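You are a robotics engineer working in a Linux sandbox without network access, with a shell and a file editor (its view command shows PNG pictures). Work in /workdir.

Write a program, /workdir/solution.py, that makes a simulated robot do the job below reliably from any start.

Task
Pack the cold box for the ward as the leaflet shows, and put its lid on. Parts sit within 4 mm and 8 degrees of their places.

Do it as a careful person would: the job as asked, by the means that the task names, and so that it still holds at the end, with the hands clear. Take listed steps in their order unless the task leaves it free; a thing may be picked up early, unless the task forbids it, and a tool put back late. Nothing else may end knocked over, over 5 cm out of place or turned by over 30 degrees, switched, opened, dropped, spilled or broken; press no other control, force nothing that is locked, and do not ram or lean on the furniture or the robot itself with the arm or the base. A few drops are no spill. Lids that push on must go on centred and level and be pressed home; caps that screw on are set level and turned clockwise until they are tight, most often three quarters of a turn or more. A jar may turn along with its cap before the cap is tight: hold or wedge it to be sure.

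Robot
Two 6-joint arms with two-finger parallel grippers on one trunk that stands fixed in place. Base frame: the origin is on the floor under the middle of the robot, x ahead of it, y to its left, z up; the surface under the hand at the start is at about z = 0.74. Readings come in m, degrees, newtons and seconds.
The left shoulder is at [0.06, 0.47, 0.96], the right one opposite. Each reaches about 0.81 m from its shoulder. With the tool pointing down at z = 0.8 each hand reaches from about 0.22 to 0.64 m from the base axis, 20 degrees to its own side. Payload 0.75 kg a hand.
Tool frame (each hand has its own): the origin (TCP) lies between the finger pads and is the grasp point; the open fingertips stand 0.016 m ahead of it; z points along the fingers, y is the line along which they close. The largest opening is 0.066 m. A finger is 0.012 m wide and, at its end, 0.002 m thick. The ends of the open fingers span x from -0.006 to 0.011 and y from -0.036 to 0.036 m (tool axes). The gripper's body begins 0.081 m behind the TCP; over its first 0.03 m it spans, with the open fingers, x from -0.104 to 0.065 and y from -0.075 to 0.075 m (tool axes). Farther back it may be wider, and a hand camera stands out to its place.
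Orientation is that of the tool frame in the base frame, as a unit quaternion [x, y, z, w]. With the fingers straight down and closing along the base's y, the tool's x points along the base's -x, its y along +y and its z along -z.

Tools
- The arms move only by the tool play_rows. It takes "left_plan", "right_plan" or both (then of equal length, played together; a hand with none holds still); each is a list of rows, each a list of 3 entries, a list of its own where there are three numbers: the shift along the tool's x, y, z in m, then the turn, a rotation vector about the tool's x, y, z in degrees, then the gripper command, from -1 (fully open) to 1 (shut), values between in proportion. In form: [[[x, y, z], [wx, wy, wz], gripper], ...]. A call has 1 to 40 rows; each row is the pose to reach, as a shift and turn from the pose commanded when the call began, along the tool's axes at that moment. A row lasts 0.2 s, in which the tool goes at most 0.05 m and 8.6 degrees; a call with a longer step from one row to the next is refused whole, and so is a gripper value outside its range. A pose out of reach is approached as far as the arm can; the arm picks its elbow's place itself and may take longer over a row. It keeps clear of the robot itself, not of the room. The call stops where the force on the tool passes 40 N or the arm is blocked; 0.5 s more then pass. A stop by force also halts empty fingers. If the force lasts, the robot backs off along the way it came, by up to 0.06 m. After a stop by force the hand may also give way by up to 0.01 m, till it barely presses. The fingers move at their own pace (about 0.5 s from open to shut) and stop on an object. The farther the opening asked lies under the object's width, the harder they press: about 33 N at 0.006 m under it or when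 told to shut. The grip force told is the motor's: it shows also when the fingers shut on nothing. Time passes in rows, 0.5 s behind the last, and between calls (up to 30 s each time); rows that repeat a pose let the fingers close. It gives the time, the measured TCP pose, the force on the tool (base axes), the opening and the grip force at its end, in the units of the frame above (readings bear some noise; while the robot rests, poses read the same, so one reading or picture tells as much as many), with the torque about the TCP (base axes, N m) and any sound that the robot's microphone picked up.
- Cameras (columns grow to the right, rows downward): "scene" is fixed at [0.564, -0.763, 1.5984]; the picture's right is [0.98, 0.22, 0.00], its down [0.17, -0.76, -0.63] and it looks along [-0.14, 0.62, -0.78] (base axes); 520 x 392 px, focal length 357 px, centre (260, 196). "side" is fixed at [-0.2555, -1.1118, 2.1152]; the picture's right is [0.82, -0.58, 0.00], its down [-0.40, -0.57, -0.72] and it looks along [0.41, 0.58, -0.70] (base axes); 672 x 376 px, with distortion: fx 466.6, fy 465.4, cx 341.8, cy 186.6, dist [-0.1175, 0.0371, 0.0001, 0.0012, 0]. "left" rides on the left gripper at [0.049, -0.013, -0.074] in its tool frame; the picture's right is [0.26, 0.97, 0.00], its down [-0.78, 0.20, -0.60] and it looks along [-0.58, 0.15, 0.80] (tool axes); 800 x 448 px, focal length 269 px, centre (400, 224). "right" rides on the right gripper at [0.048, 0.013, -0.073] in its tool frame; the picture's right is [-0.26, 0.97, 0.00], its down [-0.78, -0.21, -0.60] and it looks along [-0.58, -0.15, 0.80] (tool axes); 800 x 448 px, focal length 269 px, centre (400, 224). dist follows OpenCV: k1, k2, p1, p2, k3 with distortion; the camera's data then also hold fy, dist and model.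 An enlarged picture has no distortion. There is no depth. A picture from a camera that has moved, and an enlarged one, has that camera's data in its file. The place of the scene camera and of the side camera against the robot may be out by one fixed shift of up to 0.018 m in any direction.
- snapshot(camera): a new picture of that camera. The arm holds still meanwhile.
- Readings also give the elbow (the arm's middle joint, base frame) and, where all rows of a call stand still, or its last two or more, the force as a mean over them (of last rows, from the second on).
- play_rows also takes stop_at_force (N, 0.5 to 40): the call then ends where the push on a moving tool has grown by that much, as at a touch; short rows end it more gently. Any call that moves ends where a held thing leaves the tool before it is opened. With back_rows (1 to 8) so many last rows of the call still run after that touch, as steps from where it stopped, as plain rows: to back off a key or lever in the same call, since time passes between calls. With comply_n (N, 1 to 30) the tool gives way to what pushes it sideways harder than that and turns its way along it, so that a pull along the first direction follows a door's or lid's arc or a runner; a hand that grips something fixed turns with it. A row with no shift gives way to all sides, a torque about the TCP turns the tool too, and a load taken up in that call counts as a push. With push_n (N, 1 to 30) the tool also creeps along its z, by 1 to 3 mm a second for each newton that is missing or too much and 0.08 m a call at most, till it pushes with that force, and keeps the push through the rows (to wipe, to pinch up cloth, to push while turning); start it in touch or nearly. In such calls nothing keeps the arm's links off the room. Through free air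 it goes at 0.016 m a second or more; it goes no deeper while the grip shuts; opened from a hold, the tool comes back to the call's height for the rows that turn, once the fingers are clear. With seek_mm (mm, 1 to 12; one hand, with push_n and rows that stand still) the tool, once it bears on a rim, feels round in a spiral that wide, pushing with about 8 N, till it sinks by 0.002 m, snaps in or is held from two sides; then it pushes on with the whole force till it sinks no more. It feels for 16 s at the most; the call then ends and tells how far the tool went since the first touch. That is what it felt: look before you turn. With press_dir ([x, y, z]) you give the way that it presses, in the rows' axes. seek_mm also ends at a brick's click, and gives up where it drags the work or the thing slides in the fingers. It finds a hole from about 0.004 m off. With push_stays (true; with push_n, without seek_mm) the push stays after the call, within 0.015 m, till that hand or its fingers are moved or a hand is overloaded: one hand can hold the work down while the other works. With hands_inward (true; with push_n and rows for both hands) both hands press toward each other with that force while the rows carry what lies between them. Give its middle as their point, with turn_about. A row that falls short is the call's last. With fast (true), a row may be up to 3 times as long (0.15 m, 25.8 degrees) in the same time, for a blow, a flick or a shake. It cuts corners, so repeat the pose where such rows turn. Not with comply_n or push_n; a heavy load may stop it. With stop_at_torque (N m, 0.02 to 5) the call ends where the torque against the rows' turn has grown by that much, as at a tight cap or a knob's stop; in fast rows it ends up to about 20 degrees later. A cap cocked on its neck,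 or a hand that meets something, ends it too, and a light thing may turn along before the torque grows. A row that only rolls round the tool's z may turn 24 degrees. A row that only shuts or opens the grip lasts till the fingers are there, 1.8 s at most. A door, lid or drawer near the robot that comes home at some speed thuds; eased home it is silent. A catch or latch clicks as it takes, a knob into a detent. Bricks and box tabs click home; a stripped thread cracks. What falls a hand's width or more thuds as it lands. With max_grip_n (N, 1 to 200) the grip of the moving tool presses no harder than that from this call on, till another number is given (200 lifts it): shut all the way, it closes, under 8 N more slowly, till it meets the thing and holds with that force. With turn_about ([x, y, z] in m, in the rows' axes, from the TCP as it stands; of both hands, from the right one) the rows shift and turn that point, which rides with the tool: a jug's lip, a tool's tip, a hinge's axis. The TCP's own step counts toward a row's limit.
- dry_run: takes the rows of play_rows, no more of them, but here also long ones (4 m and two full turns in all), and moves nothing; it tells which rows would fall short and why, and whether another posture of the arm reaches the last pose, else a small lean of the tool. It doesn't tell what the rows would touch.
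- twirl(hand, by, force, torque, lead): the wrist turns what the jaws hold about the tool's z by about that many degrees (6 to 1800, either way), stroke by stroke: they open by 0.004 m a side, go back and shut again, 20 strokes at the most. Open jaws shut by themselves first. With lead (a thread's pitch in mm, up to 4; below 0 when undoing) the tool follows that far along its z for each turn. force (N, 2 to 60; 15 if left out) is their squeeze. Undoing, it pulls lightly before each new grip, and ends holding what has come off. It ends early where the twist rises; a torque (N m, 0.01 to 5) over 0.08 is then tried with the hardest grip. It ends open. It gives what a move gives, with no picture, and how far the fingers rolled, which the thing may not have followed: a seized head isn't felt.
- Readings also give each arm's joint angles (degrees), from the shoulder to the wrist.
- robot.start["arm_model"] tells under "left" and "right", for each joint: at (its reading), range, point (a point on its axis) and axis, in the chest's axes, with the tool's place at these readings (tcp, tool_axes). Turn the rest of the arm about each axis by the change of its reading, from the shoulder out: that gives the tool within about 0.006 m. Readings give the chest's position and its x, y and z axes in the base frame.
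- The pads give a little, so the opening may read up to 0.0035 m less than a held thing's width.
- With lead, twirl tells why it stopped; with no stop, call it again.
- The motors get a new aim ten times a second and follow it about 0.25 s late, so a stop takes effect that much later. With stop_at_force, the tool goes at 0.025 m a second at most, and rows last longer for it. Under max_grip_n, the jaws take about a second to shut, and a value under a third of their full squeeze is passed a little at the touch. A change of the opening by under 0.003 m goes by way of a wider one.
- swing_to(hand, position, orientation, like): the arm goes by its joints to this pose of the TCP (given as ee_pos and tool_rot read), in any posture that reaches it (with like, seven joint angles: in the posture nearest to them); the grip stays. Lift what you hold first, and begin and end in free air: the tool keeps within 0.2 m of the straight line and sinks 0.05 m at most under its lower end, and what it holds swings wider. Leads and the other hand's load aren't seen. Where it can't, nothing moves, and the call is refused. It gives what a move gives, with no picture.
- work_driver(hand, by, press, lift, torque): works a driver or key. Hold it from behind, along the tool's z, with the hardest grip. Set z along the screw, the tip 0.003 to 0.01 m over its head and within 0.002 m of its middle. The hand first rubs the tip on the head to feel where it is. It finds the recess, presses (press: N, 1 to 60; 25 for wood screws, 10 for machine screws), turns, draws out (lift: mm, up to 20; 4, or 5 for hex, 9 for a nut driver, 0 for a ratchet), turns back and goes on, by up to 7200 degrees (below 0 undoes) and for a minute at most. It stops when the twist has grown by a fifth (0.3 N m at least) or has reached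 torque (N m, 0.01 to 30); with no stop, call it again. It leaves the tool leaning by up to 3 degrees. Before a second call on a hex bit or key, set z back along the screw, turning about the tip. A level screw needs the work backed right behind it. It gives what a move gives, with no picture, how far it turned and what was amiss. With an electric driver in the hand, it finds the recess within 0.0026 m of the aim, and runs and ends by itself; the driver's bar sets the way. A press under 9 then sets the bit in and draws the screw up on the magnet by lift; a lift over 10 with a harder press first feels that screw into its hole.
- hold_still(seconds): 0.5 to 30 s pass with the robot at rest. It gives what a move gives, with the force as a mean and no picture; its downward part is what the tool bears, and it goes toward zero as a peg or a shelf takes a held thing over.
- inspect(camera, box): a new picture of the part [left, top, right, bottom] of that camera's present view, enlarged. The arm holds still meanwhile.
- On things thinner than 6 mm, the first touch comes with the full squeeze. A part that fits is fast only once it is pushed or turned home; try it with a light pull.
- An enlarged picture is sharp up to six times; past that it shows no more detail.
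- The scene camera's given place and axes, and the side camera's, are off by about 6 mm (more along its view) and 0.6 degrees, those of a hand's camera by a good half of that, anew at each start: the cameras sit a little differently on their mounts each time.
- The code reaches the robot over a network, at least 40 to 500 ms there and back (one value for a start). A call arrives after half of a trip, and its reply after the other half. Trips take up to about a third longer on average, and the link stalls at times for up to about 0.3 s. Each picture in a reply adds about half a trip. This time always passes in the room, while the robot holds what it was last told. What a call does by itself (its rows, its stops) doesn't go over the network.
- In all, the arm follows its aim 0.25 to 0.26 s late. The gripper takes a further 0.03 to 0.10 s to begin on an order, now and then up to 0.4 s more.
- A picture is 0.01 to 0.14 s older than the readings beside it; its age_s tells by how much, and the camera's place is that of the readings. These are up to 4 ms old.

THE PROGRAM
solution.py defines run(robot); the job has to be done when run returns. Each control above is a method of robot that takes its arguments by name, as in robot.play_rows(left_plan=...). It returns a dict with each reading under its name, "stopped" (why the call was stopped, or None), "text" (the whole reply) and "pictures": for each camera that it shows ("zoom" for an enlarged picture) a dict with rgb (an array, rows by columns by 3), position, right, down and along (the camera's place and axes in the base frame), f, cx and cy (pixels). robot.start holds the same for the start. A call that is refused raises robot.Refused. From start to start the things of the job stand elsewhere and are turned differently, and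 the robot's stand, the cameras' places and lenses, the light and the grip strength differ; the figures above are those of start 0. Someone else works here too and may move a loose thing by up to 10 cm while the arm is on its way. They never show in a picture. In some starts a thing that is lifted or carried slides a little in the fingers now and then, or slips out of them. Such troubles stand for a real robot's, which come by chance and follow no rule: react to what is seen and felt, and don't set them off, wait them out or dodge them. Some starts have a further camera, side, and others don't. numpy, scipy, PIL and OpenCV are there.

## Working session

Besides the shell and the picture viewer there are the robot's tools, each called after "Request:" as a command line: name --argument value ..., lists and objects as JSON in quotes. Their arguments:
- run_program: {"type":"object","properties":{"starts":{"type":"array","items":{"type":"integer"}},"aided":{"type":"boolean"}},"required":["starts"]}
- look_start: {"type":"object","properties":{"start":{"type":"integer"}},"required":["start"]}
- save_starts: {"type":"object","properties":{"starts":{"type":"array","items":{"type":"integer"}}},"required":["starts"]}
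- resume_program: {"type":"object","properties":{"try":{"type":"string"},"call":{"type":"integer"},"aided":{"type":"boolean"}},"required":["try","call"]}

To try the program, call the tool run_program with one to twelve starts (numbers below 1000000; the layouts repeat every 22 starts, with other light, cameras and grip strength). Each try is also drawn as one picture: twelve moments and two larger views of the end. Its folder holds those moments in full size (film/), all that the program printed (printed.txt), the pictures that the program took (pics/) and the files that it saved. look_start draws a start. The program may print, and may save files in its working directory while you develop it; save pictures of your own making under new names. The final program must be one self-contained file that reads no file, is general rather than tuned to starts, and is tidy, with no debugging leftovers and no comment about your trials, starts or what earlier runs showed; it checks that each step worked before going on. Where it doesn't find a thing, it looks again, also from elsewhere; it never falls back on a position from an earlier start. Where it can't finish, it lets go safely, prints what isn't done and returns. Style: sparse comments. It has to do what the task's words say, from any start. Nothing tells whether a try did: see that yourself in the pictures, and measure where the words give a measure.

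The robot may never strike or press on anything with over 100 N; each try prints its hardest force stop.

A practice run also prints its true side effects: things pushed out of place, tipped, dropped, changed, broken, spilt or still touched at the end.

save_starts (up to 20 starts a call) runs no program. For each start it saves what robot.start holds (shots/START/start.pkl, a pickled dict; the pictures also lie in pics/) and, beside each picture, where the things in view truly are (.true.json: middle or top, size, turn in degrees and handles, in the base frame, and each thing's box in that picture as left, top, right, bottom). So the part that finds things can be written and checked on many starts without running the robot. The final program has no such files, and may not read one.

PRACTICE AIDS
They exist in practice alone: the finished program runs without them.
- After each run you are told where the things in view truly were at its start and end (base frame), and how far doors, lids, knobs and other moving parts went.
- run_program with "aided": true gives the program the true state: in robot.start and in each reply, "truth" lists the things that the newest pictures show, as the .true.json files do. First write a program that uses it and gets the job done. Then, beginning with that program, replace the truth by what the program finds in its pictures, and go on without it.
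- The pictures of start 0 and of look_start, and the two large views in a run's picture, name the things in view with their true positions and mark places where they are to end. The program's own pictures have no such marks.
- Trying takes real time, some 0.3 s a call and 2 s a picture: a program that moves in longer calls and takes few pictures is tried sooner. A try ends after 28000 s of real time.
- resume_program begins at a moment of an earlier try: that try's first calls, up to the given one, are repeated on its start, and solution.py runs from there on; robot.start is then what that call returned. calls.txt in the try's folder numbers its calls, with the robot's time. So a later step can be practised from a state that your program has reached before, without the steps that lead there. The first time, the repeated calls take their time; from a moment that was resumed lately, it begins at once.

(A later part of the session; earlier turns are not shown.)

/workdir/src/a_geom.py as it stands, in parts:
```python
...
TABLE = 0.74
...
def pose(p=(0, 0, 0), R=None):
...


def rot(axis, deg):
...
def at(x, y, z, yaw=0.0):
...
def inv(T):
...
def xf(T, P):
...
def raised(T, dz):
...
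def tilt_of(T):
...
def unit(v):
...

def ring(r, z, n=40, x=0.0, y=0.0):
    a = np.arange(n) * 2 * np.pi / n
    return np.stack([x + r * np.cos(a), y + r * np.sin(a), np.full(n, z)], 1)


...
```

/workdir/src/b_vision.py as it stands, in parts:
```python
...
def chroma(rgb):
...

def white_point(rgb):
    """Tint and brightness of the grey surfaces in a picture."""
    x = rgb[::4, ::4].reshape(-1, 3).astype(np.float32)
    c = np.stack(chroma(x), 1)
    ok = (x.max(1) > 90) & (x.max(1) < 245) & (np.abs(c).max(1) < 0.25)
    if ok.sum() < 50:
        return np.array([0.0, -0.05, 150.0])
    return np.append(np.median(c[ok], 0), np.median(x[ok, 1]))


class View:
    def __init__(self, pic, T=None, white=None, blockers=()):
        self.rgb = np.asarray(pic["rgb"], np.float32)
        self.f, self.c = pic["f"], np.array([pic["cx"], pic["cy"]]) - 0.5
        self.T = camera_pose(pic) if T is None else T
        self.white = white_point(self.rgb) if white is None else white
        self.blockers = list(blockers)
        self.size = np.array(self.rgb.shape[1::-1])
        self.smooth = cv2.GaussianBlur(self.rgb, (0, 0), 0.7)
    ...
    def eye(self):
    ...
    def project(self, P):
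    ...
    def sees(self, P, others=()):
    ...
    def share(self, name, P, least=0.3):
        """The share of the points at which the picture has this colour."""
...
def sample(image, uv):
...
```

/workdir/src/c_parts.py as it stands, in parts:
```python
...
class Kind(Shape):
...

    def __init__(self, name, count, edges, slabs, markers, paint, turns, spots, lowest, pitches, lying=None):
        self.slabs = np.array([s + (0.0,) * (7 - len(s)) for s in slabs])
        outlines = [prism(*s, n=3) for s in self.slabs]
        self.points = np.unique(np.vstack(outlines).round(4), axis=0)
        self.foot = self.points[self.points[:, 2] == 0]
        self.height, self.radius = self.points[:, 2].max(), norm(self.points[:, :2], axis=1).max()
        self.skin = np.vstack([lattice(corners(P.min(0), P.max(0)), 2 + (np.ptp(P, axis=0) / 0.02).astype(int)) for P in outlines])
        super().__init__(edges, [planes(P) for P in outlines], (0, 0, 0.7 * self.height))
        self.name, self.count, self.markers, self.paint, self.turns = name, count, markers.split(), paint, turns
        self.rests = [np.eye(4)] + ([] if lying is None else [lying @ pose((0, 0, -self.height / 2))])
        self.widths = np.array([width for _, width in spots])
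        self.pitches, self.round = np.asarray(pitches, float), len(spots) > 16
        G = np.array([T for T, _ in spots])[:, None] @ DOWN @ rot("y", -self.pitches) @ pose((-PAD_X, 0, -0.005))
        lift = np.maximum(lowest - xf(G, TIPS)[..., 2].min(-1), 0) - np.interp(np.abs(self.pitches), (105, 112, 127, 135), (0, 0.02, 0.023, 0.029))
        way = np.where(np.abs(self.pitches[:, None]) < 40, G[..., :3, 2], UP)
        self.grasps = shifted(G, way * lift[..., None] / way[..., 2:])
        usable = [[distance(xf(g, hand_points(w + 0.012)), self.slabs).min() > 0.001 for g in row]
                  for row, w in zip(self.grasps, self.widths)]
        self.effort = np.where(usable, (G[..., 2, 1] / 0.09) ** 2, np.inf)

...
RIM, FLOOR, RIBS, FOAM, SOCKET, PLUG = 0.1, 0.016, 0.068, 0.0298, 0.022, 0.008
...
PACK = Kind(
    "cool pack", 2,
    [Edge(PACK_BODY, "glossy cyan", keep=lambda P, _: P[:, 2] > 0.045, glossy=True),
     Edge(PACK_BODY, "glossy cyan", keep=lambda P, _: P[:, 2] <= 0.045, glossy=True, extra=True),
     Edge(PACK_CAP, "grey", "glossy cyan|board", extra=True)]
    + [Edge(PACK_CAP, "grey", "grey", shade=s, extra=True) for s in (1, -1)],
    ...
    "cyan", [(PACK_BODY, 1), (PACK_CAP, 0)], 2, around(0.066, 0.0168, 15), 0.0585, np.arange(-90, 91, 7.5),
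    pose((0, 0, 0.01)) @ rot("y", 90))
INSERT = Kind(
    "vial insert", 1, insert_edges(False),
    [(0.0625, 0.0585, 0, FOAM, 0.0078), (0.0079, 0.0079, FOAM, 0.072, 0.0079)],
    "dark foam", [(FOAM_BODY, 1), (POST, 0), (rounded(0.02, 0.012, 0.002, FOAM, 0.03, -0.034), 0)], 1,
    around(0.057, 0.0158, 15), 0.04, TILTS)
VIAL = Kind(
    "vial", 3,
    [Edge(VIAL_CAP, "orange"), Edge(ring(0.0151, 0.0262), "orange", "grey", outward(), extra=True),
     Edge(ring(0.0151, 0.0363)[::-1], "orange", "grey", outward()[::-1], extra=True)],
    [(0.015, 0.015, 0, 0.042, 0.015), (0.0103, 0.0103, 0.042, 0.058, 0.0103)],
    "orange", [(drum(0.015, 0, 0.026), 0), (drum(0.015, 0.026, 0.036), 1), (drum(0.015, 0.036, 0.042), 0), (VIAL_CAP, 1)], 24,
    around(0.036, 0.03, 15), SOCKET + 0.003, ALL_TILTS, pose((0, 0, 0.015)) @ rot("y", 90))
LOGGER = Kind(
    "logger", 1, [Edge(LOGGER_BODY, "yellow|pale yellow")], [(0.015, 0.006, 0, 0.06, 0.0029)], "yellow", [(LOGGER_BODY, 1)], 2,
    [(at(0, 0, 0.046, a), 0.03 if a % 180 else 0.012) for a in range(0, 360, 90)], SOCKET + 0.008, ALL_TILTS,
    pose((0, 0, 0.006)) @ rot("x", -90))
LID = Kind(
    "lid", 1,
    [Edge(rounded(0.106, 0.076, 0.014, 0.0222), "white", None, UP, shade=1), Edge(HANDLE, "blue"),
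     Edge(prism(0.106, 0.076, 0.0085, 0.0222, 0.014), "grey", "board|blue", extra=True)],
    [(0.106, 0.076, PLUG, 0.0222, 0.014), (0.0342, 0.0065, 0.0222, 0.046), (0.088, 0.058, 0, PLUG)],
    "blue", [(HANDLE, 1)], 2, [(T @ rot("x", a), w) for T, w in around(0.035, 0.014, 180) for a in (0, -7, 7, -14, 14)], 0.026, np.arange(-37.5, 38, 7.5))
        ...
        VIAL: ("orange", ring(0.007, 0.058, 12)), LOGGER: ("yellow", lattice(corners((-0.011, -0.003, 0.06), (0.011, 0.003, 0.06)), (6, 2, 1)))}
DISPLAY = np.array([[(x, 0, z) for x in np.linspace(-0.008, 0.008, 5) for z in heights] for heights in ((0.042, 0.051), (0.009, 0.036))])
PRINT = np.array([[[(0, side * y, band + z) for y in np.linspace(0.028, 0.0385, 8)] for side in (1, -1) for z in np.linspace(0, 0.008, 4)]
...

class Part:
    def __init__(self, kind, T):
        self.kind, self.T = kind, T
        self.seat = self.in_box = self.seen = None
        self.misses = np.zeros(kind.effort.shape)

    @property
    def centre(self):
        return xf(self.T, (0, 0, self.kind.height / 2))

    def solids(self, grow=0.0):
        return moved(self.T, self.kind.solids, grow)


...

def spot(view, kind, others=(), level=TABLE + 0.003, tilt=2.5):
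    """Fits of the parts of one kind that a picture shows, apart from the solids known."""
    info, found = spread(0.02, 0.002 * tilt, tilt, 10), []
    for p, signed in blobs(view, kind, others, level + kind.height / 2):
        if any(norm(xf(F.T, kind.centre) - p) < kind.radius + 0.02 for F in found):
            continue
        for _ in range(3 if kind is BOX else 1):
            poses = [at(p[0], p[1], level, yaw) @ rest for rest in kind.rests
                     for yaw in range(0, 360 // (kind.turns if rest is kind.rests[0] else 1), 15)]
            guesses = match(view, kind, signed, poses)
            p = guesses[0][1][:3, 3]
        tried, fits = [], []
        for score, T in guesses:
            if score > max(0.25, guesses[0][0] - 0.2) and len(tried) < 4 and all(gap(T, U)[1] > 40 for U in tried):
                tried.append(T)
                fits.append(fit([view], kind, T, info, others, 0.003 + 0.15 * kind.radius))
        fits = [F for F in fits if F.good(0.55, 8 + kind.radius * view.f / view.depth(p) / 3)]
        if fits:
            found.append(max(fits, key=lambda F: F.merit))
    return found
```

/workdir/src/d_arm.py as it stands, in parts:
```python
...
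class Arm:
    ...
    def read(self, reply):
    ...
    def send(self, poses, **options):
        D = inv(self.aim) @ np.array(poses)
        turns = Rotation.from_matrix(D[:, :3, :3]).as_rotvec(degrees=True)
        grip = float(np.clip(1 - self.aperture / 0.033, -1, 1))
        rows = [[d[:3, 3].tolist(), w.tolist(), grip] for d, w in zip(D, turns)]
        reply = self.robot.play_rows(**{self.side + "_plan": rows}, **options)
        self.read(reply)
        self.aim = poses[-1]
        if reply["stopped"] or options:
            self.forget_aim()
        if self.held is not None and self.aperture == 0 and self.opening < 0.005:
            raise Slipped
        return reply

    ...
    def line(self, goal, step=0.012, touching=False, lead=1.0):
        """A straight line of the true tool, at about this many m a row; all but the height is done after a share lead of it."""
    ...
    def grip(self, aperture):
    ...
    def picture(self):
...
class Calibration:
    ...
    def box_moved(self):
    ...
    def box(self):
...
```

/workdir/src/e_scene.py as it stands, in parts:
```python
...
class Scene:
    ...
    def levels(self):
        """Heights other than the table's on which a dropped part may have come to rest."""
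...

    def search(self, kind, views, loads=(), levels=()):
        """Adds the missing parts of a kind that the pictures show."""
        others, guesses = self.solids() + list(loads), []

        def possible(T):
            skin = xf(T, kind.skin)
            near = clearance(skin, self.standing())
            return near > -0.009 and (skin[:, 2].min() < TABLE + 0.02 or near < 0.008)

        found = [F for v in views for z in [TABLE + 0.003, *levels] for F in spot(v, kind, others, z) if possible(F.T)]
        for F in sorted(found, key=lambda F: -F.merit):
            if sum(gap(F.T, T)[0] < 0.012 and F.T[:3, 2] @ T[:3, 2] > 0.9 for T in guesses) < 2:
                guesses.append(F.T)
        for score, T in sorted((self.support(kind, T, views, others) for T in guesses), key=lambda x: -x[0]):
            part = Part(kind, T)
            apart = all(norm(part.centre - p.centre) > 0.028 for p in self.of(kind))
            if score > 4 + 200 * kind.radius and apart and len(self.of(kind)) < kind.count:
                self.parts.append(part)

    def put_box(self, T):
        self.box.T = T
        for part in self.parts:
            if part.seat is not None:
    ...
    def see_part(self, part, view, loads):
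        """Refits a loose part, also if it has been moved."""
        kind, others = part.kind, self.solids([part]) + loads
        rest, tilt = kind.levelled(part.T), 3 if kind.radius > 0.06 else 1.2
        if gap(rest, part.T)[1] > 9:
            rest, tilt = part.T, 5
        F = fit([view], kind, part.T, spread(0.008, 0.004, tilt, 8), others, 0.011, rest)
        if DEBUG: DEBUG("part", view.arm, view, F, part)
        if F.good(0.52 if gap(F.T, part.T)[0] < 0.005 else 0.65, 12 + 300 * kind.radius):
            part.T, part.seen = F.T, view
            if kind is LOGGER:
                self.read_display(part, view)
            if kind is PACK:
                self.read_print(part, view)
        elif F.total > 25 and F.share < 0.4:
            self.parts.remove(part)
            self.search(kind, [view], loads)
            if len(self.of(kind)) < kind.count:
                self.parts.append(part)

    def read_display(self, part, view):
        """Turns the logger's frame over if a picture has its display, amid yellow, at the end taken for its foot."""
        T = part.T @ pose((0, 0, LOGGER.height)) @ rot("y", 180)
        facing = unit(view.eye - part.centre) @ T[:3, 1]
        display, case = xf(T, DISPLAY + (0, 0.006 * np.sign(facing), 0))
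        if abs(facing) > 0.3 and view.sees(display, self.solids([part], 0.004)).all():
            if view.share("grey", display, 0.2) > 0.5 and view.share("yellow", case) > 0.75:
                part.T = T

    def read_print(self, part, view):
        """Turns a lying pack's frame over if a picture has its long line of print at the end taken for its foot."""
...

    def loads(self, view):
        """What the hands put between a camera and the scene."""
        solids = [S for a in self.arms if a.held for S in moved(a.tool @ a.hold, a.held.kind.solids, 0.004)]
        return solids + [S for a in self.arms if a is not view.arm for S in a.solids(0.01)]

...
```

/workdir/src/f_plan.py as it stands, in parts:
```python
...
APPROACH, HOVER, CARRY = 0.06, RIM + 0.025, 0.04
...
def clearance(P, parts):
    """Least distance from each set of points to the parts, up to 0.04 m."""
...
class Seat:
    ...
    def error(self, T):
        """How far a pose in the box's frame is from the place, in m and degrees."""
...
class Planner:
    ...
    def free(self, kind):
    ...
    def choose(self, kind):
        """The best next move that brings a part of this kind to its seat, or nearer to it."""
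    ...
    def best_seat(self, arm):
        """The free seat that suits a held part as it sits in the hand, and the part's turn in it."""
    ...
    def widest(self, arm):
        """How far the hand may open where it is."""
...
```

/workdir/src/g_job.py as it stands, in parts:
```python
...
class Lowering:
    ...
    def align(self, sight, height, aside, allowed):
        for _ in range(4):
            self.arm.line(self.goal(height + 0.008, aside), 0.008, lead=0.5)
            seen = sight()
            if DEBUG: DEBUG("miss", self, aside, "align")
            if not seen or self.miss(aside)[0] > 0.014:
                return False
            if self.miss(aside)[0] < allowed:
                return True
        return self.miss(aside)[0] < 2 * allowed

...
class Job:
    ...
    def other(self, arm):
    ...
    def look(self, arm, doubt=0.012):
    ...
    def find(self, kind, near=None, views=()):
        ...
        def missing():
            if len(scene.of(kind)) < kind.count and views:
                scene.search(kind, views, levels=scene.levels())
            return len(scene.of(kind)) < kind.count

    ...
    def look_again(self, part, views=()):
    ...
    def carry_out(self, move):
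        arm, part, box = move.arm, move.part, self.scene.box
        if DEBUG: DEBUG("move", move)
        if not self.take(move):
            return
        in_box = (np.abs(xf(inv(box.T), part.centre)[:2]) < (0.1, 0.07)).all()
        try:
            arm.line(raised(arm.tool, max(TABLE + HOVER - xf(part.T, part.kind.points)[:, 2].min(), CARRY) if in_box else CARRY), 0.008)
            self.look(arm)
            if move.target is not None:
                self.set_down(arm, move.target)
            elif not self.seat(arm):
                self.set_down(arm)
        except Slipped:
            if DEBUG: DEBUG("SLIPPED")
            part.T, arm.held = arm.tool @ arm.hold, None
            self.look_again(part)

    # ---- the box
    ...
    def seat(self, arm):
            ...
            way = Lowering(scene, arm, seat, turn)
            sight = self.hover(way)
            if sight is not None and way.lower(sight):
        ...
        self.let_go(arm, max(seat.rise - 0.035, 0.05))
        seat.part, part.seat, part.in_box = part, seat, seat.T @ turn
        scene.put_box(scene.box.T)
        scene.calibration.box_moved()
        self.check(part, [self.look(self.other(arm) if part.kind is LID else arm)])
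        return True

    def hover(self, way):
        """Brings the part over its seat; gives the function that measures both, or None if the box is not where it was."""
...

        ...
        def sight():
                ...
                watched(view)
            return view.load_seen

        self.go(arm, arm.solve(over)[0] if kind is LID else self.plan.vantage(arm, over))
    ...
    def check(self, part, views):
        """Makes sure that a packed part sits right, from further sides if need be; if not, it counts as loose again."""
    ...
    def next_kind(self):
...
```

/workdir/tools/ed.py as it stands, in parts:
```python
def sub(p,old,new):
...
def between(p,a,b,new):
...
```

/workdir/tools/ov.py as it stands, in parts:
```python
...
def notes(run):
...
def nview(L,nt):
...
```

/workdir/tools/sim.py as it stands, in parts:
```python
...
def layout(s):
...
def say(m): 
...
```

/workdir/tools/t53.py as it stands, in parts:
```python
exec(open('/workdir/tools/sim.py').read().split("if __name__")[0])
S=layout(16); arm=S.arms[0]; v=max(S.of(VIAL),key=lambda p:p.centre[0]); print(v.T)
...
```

```bash
cd /workdir && python3 - <<'E'
exec(open('tools/ed.py').read())
between('src/b_vision.py','def white_point','class View','''def white_point(rgb):
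    """Tint and brightness of the light grey surfaces in a picture."""
    x = rgb[::4, ::4].reshape(-1, 3).astype(np.float32)
    c = np.stack(chroma(x), 1)
    grey = (x.max(1) > 90) & (np.abs(c).max(1) < 0.25)
    ok = grey & (x.max(1) < 245)
    if ok.sum() < 50:
        return np.array([0.0, -0.05, 150.0])
    return np.append(np.median(c[ok], 0), max(np.median(x[ok, 1]), 0.78 * np.percentile(x[grey, 1], 85)))


''')
# further resting poses
sub('src/c_parts.py','lowest, pitches, lying=None):','lowest, pitches, lying=()):')
sub('src/c_parts.py','''[np.eye(4)] + ([] if lying is None else [lying @ pose((0, 0, -self.height / 2))])''','''[np.eye(4)] + [pose((0, 0, z)) @ rot(axis, angle) @ pose((0, 0, -self.height / 2)) for z, axis, angle in lying]''')
sub('src/c_parts.py','''    pose((0, 0, 0.01)) @ rot("y", 90))''','''    [(0.01, "y", 90), (0.057, "x", 90)])''')
sub('src/c_parts.py','''pose((0, 0, 0.015)) @ rot("y", 90))''','''[(0.015, "y", 90)])''')
sub('src/c_parts.py','''    pose((0, 0, 0.006)) @ rot("x", -90))''','''    [(0.006, "x", -90), (0.015, "y", 90)])''')
sub('src/c_parts.py','''def spot(view, kind, others=(), level=TABLE + 0.003, tilt=2.5):
    """Fits of the parts of one kind that a picture shows, apart from the solids known."""''','''def spot(view, kind, others=(), level=TABLE + 0.003, tilt=2.5, fallen=False):
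    """Fits of the parts of one kind that a picture shows, apart from the solids known; fallen ones may stand on edge."""''')
sub('src/c_parts.py','''@ rest for rest in kind.rests
''','''@ rest for rest in kind.rests[:2 + fallen]
''')
sub('src/a_geom.py','''def ring(''','''def turned_over(T, length):
    """A part's frame with its ends exchanged and, if it lies, the same side up."""
    return T @ pose((0, 0, length)) @ rot("x" if abs(T[2, 0]) > abs(T[2, 1]) else "y", 180)


def ring(''')
sub('src/e_scene.py','def search(self, kind, views, loads=(), levels=()):','def search(self, kind, views, loads=(), fallen=False):')
sub('src/e_scene.py','''        found = [F for v in views for z in [TABLE + 0.003, *levels] for F in spot(v, kind, others, z) if possible(F.T)]
''','''        levels = [TABLE + 0.003] + self.levels() * fallen
        found = [F for v in views for z in levels for F in spot(v, kind, others, z, fallen=fallen) if possible(F.T)]
''')
sub('src/e_scene.py','''                self.parts.append(part)

    def put_box''','''                self.parts.append(part)
                for view in views:
                    self.read_face(part, view)

    def put_box''')
sub('src/e_scene.py','''            if kind is LOGGER:
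                self.read_display(part, view)
            if kind is PACK:
                self.read_print(part, view)
''','''            self.read_face(part, view)
''')
between('src/e_scene.py','    def read_display','    def loads(','''    def read_face(self, part, view):
        """Turns a part's frame over if a picture has the logger's display, or a pack's long line of print, at its foot."""
        if part.kind not in FACES:
            return
        length, outward_face, marks = FACES[part.kind]
        T = turned_over(part.T, length)
        facing = unit(view.eye - part.centre) @ T[:3, :3] @ unit(outward_face)
        P = xf(T, marks + np.sign(facing) * outward_face)
        shown = view.sees(P.reshape(-1, 3), self.solids([part], 0.004)).reshape(P.shape[:3]).all((0, 2))
        if abs(facing) < 0.3 or shown.sum() < 2:
            return
        if part.kind is LOGGER:
            wrong = view.share("grey", P[0], 0.2) > 0.5 and view.share("yellow", P[1]) > 0.75
        else:
            upper, lower = np.abs(np.diff(sample(view.rgb[..., 0], view.project(P[:, shown])), 2)).mean((1, 2))
            wrong = upper > 10 + 4 * lower and tilt_of(T) < 135
        if wrong:
            part.T = T

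''')
between('src/c_parts.py','DISPLAY = ','class Part','''DISPLAY = np.array([[[(x, 0, z) for x in np.linspace(-0.008, 0.008, 5)] for z in rows] for rows in ((0.042, 0.051), (0.009, 0.036))])
PRINT = np.array([[[(0, side * y, band + z) for y in np.linspace(0.028, 0.0385, 8)] for side in (1, -1) for z in np.linspace(0, 0.008, 4)]
                  for band in (0.033, 0.0156)])
FACES = {LOGGER: (0.06, np.array([0, 0.006, 0]), DISPLAY), PACK: (0.0566, np.array([0.0098, 0, 0]), PRINT)}


''')
sub('src/g_job.py','scene.search(kind, views, levels=scene.levels())','scene.search(kind, views, fallen=True)')
# slips
sub('src/d_arm.py','''self.aperture == 0 and self.opening < 0.005:''','''self.aperture == 0 and (self.opening < 0.005 or reply[self.side + "_finger_force"] < 3):''')
sub('src/g_job.py','''            part.T, arm.held = arm.tool @ arm.hold, None
            self.look_again(part)
''','''            self.recover(arm)

    def recover(self, arm):
        """Finds a part that has slipped from the hand; if it has slid into a seat, it stays there."""
        part, arm.held = arm.held, None
        part.T = arm.tool @ arm.hold
        arm.grip(self.plan.widest(arm))
        arm.line(raised(arm.tool, CARRY))
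        self.look_again(part)
        found = self.scene.parts[-1]
        lies = inv(self.scene.box.T) @ found.T
        for seat in self.plan.free(part.kind) * (part.kind is self.next_kind() and part.kind is not LID):
            if max(np.divide(seat.error(lies), (0.008, 10))) < 1:
                self.packed(found, seat, lies, [])
''')
sub('src/g_job.py','''        seat.part, part.seat, part.in_box = part, seat, seat.T @ turn
        scene.put_box(scene.box.T)
        scene.calibration.box_moved()
        self.check(part, [self.look(self.other(arm) if part.kind is LID else arm)])
        return True
''','''        self.packed(part, seat, seat.T @ turn, self.other(arm) if part.kind is LID else arm)
        return True

    def packed(self, part, seat, in_box, witness=None):
        seat.part, part.seat, part.in_box = part, seat, in_box
        self.scene.put_box(self.scene.box.T)
        self.scene.calibration.box_moved()
        self.check(part, [witness and self.look(witness)])
''')
sub('src/g_job.py','self.packed(found, seat, lies, [])','self.packed(found, seat, lies)')
sub('src/g_job.py','''        for _ in range(4):
            seat, turn = self.plan.best_seat(arm)''','''        for attempt in range(4):
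            seat, turn = self.plan.best_seat(arm)''')
sub('src/g_job.py','sight = self.hover(way)','sight = self.hover(way, attempt > 1)')
sub('src/g_job.py','def hover(self, way):','def hover(self, way, by_feel):')
sub('src/g_job.py','            return view.load_seen\n','            return view.load_seen or by_feel and arm.hold_seen\n')
E
./mk.sh && sed -n '/def seat(self/,/def watcher/p' src/g_job.py; cat tools/t50.py | head -30
```

```text
    def seat(self, arm):
        """Lowers the held part into its seat and leaves it there; False if it is still in the hand."""
        scene, part = self.scene, arm.held
        for attempt in range(4):
            seat, turn = self.plan.best_seat(arm)
            if seat is None:
                return False
            way = Lowering(scene, arm, seat, turn)
            sight = self.hover(way, attempt > 1)
            if sight is not None and way.lower(sight):
                break
        else:
            return False
        if part.kind is LID:
            arm.press(18, 2)
        self.let_go(arm, max(seat.rise - 0.035, 0.05))
        self.packed(part, seat, seat.T @ turn, self.other(arm) if part.kind is LID else arm)
        return True

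    def packed(self, part, seat, in_box, witness=None):
        seat.part, part.seat, part.in_box = part, seat, in_box
        self.scene.put_box(self.scene.box.T)
        self.scene.calibration.box_moved()
        self.check(part, [witness and self.look(witness)])

    def hover(self, way, by_feel):
        """Brings the part over its seat; gives the function that measures both, or None if the box is not where it was."""
        arm, scene, over = way.arm, self.scene, way.goal(way.seat.rise)
        kind, watcher = arm.held.kind, functools.cache(lambda: self.watcher(arm))

        def watched(view=None):
            lies = watcher()()
            if lies is not None and kind is LID:
                arm.hold = inv(arm.tool) @ scene.box.T @ lies
            elif lies is not None:
                scene.put_box(arm.tool @ arm.hold @ inv(lies))
                scene.box.seen = view
            return lies is not None

        def sight():
            if kind is LID:
                return watched()
            view = self.look(arm)
            foot = (arm.tool @ arm.hold)[:3, 3]
            if kind in BULKY and foot[2] > TABLE + RIM - 0.018 and scene.blur(foot) > 0.0014:
                watched(view)
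            return view.load_seen or by_feel and arm.hold_seen

        self.go(arm, arm.solve(over)[0] if kind is LID else self.plan.vantage(arm, over))
        first = None if kind is LID else self.look(arm)
        if not (first is not None and first is scene.box.seen or kind in BULKY and watched(first)):
            self.find_box_again(0.03)
        elif max(np.divide(gap(over, way.goal(way.seat.rise)), (0.02, 10))) < 1:
            if way.miss()[0] > 0.02:
                self.go(arm, arm.solve(way.goal(way.seat.rise))[0])
                watcher.cache_clear()
            return sight

    def watcher(self, arm):
exec(open('/workdir/tools/ov.py').read().split("if __name__")[0])
for run in sys.argv[1:]:
    L,N=notes(run); out=[]
    for nt in N:
        if nt['kind']=='logger' and nt['what']=='part' and nt['share']>.6 and nt['count']>17 and nt['T'][2,3]<.76:
            v=nview(L,nt); r=''
            for T in (nt['T'],nt['T']@ pose((0, 0, LOGGER.height)) @ rot("y", 180)):
                part=Part(LOGGER,T); Scene.read_display(None,part,v); r+='F' if part.T is not T else '-'
            out.append('%d%s'%(nt['n'],r))
    print(run,' '.join(out))
```

```bash
cd /workdir && cat tools/sim.py | head -60; cat > tools/t61.py <<'E'
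exec(open('/workdir/tools/ov.py').read().split("if __name__")[0])
L,N=notes('020_start105')
for n in (205,207,209):
    nt=[x for x in N if x['n']==n][0]; v=nview(L,nt)
    for F in spot(v,LOGGER,fallen=True): print(n,F.count,round(F.share,2),xf(F.T,(0,0,.03)),F.T[2,:3].round(2))
E
python3 tools/t61.py
```

```text
"""planner only, on true layouts"""
import time
exec(open('/workdir/tools/dbg.py').read())
def layout(s):
    seen={}
    for f in glob.glob(f'shots/{s}/pics/*.true.json')+glob.glob(f'shots/{s+22}/pics/*.true.json'):
        d=json.load(open(f)); d=d if isinstance(d,list) else d.get('things',d)
        for t in d:
            if not any(u['name']==t['name'] and norm(np.subtract(u['centre'],t['centre']))<.02 for u in seen.values()): seen[len(seen)]=t
    class R: start=pickle.load(open(f'shots/{s}/start.pkl','rb'))
    arms=[Arm(R,h) for h in('left','right')]; S=Scene(arms); S.bare[:]=1; S.bare[CELLS[...,0]<.19]=-1
    for t in seen.values():
        k=NAMES.get(t['name'])
        if k:
            if t['tilt']>45: T=at(*t['centre'][:2],t['foot_top_z'][0] if k is not VIAL else TABLE,t['yaw']+(90 if k is VIAL and s!=16 else -90 if k is VIAL else 0))@k.rests[1]
            else: T=at(*t['centre'],t['yaw'])@pose((0,0,-k.height/2))
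            S.parts.append(Part(k,T))
        elif 'board' in t['name']:
            Q=xf(inv(at(*t['centre'],t['yaw'])),CELLS); S.bare[(abs(Q[...,0])<t['size'][0]/2)&(abs(Q[...,1])<t['size'][1]/2)]=-1
    S.box=S.of(BOX)[0]
    for a in arms: a.q=a.home
    return S
def say(m): 
    k=m.part.kind; G=m.part.T@k.grasps[m.index]
    return '%s%s p%d c%.1f%s'%(k.name.split()[-1],m.arm.side[0].upper(),k.pitches[m.index[1]],m.cost,'' if m.target is None else '>(%.2f,%.2f%s)'%(*m.target[:2,3],' lying' if tilt_of(m.target)>45 else ''))
if __name__=='__main__':
  for s in map(int,sys.argv[1:]):
    S=layout(s); t=time.time(); P=Planner(S); out=[]
    if s==int(sys.argv[1]): print([(x.kind.name,int(np.isfinite(x.ease).sum()),round(x.ease.min(),2)) for x in P.seats],time.time()-t)
    plan=P.box_plan()
    if plan:
        m,way=plan; P.box_goal=m.target; P.reserved=[Part(BOX,T) for T in drag_path(S.box.T,m.target)]
        for p in way:
            a=P.aside(p)
            if a is None: out.append('CANNOT '+p.kind.name); continue
            out.append('aside '+say(a)); p.T=a.target
        out.append(say(m)+' yaw %.0f>%.0f'%(yaw_of(S.box.T),yaw_of(m.target))); S.box.T=m.target; P.reserved=[]; P.box_goal=None
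    for k in(PACK,INSERT,VIAL,LOGGER,LID):
        for n in range(k.count+3):
            if not P.free(k) or not [p for p in S.of(k) if p.seat is None]: break
            m=P.choose(k); out.append(say(m))
            if not np.isfinite(m.cost): out.append('FAIL'); break
            if m.target is not None: m.part.T=m.target
            else:
                seat=min(P.free(k),key=lambda x:x.costs(m.arm,S.box.T)[m.index]); seat.part=m.part; m.part.seat=seat; m.part.in_box=seat.T; m.part.T=S.box.T@seat.T
    print(s,'n=%d %.0fs'%(len(S.parts),time.time()-t),' | '.join(out),flush=True)
205 35 1.0 [0.3395 0.3462 0.7555] [-1.   -0.04  0.01]
207 49 1.0 [0.3389 0.3482 0.7537] [-1.   -0.01  0.  ]
```

```bash
cd /workdir && cat > tools/t62.py <<'E'
"""fallen parts: can the planner bring them home?"""
exec(open('/workdir/tools/sim.py').read().split("if __name__")[0])
rng=np.random.default_rng(int(sys.argv[1]))
def case(kind,rest,where):
    S=layout(0); S.parts=[S.box]; S.box.T=at(.33,0,TABLE,rng.choice([15,-90,170,-120])); P=Planner(S)
    order=[PACK,INSERT,VIAL,LOGGER,LID]
    for seat in P.seats:
        if order.index(seat.kind)<order.index(kind) or seat.kind is kind and len(P.free(kind))>1 and rng.random()<.5:
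            p=Part(seat.kind,S.box.T@seat.place); p.seat,p.in_box,seat.part=seat,seat.place,p; S.parts.append(p)
    for _ in range(3000):
        if where=='in': T=S.box.T@at(*rng.uniform(-.08,.08,2)*[1,.65],FLOOR+FOAM*(kind in(VIAL,LOGGER))+.0005,rng.uniform(0,360))@kind.rests[rest]
        else: T=at(rng.uniform(.25,.6),rng.uniform(-.4,.4),TABLE,rng.uniform(0,360))@kind.rests[rest]
        c=clearance(xf(T,np.vstack([kind.skin*[.8,.8,1],kind.points])),S.parts)
        if c>0 and (where!='near' or c<.02) and (where!='far' or c>.03): break
    else: return 'noplace'
    part=Part(kind,T); S.parts.append(part); out=[]
    for n in range(5):
        m=P.choose(kind); out.append(say(m))
        if not np.isfinite(m.cost): return 'FAIL(%s)'%np.round(xf(inv(S.box.T),part.centre)[:2]*1e3)
        if m.target is None: return str(n)
        part.T=m.target
    return 'LOOP'
for kind in(PACK,VIAL,LOGGER):
    for rest in range(len(kind.rests)):
        for where in('in','near','far'):
            print(kind.name,rest,where,*[case(kind,rest,where) for _ in range(5)],flush=True)
E
(OMP_NUM_THREADS=1 timeout 560 python3 tools/t62.py 1 > /tmp/a1.txt 2>&1 &) ; OMP_NUM_THREADS=1 timeout 560 python3 tools/t62.py 2 > /tmp/a2.txt 2>&1; sleep 5; paste -d'|' /tmp/a1.txt /tmp/a2.txt
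```

```text
cool pack 0 in 0 0 0 0 0|cool pack 0 in 0 0 0 0 0
cool pack 0 near 0 0 0 0 0|cool pack 0 near 0 0 1 0 0
cool pack 0 far 0 0 0 0 0|cool pack 0 far 0 0 0 0 0
cool pack 1 in FAIL([-26.  20.]) FAIL([ 21. -16.]) FAIL([-6.  6.]) FAIL([  7. -13.]) FAIL([22.  8.])|cool pack 1 in FAIL([ 12. -16.]) FAIL([-10.  18.]) FAIL([-22.   1.]) FAIL([-13.  -5.]) FAIL([ 25. -14.])
cool pack 1 near 1 1 FAIL([-149.  -79.]) FAIL([165.  62.]) 0|cool pack 1 near FAIL([181.   9.]) 1 1 1 1
cool pack 1 far 1 2 1 2 FAIL([-197.   27.])|cool pack 1 far FAIL([-178.  -99.]) 1 2 1 FAIL([-324.  256.])
cool pack 2 in 2 2 2 FAIL([ 20. -37.]) 2|cool pack 2 in 2 FAIL([ 11. -38.]) 2 FAIL([47. -7.]) FAIL([-28.  39.])
cool pack 2 near FAIL([  -7. -126.]) FAIL([150.  26.]) FAIL([-48.  97.]) FAIL([-120.   64.]) 1|cool pack 2 near FAIL([ -1. -95.]) 1 FAIL([ 21. -98.]) FAIL([-141.  -75.]) FAIL([-147.  -43.])
cool pack 2 far 2 2 2 1 1|cool pack 2 far 1 1 1 1 1
vial 0 in 0 0 0 0 0|vial 0 in 0 0 0 0 0
vial 0 near 0 0 0 0 1|vial 0 near 0 0 0 0 0
vial 0 far 0 0 0 0 0|vial 0 far 0 0 0 0 0
vial 1 in 2 FAIL([-17. -36.]) FAIL([-28. -20.]) FAIL([-32.  -5.]) FAIL([-7. 28.])|vial 1 in 2 FAIL([ 0. 24.]) FAIL([-24. -31.]) FAIL([44. 27.]) FAIL([ 20. -23.])
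vial 1 near 2 FAIL([ -61. -109.]) 2 1 1|vial 1 near 2 2 1 2 2
vial 1 far 1 1 2 2 2|vial 1 far 2 2 1 1 1
logger 0 in FAIL([ 32. -46.]) 0 0 0 0|logger 0 in 0 0 0 0 0
logger 0 near FAIL([135.   5.]) 1 1 1 0|logger 0 near 1 1 1 0 1
logger 0 far 1 0 0 0 1|logger 0 far 0 0 0 0 0
logger 1 in FAIL([ 18. -25.]) FAIL([ 24. -36.]) FAIL([ 30. -14.]) FAIL([ 29. -20.]) FAIL([ 26. -33.])|logger 1 in FAIL([ 34. -14.]) 2 FAIL([ 24. -32.]) FAIL([ 27. -15.]) 2
logger 1 near FAIL([ 67. 105.]) FAIL([-133.   39.]) FAIL([133.   5.]) 2 FAIL([103. 101.])|logger 1 near 2 2 1 1 2
logger 1 far 1 2 1 1 1|logger 1 far 1 2 2 2 2
logger 2 in 2 FAIL([38. 10.]) FAIL([-37.  -0.]) 2 FAIL([51. 17.])|logger 2 in FAIL([10.  8.]) 2 FAIL([ 58. -28.]) 2 FAIL([-36.  -0.])
logger 2 near FAIL([ -5. 115.]) 2 2 2 2|logger 2 near 1 2 2 FAIL([-13. 108.]) FAIL([-150.  -33.])
logger 2 far 2 2 FAIL([170. -88.]) 2 1|logger 2 far 1 1 2 2 1
```

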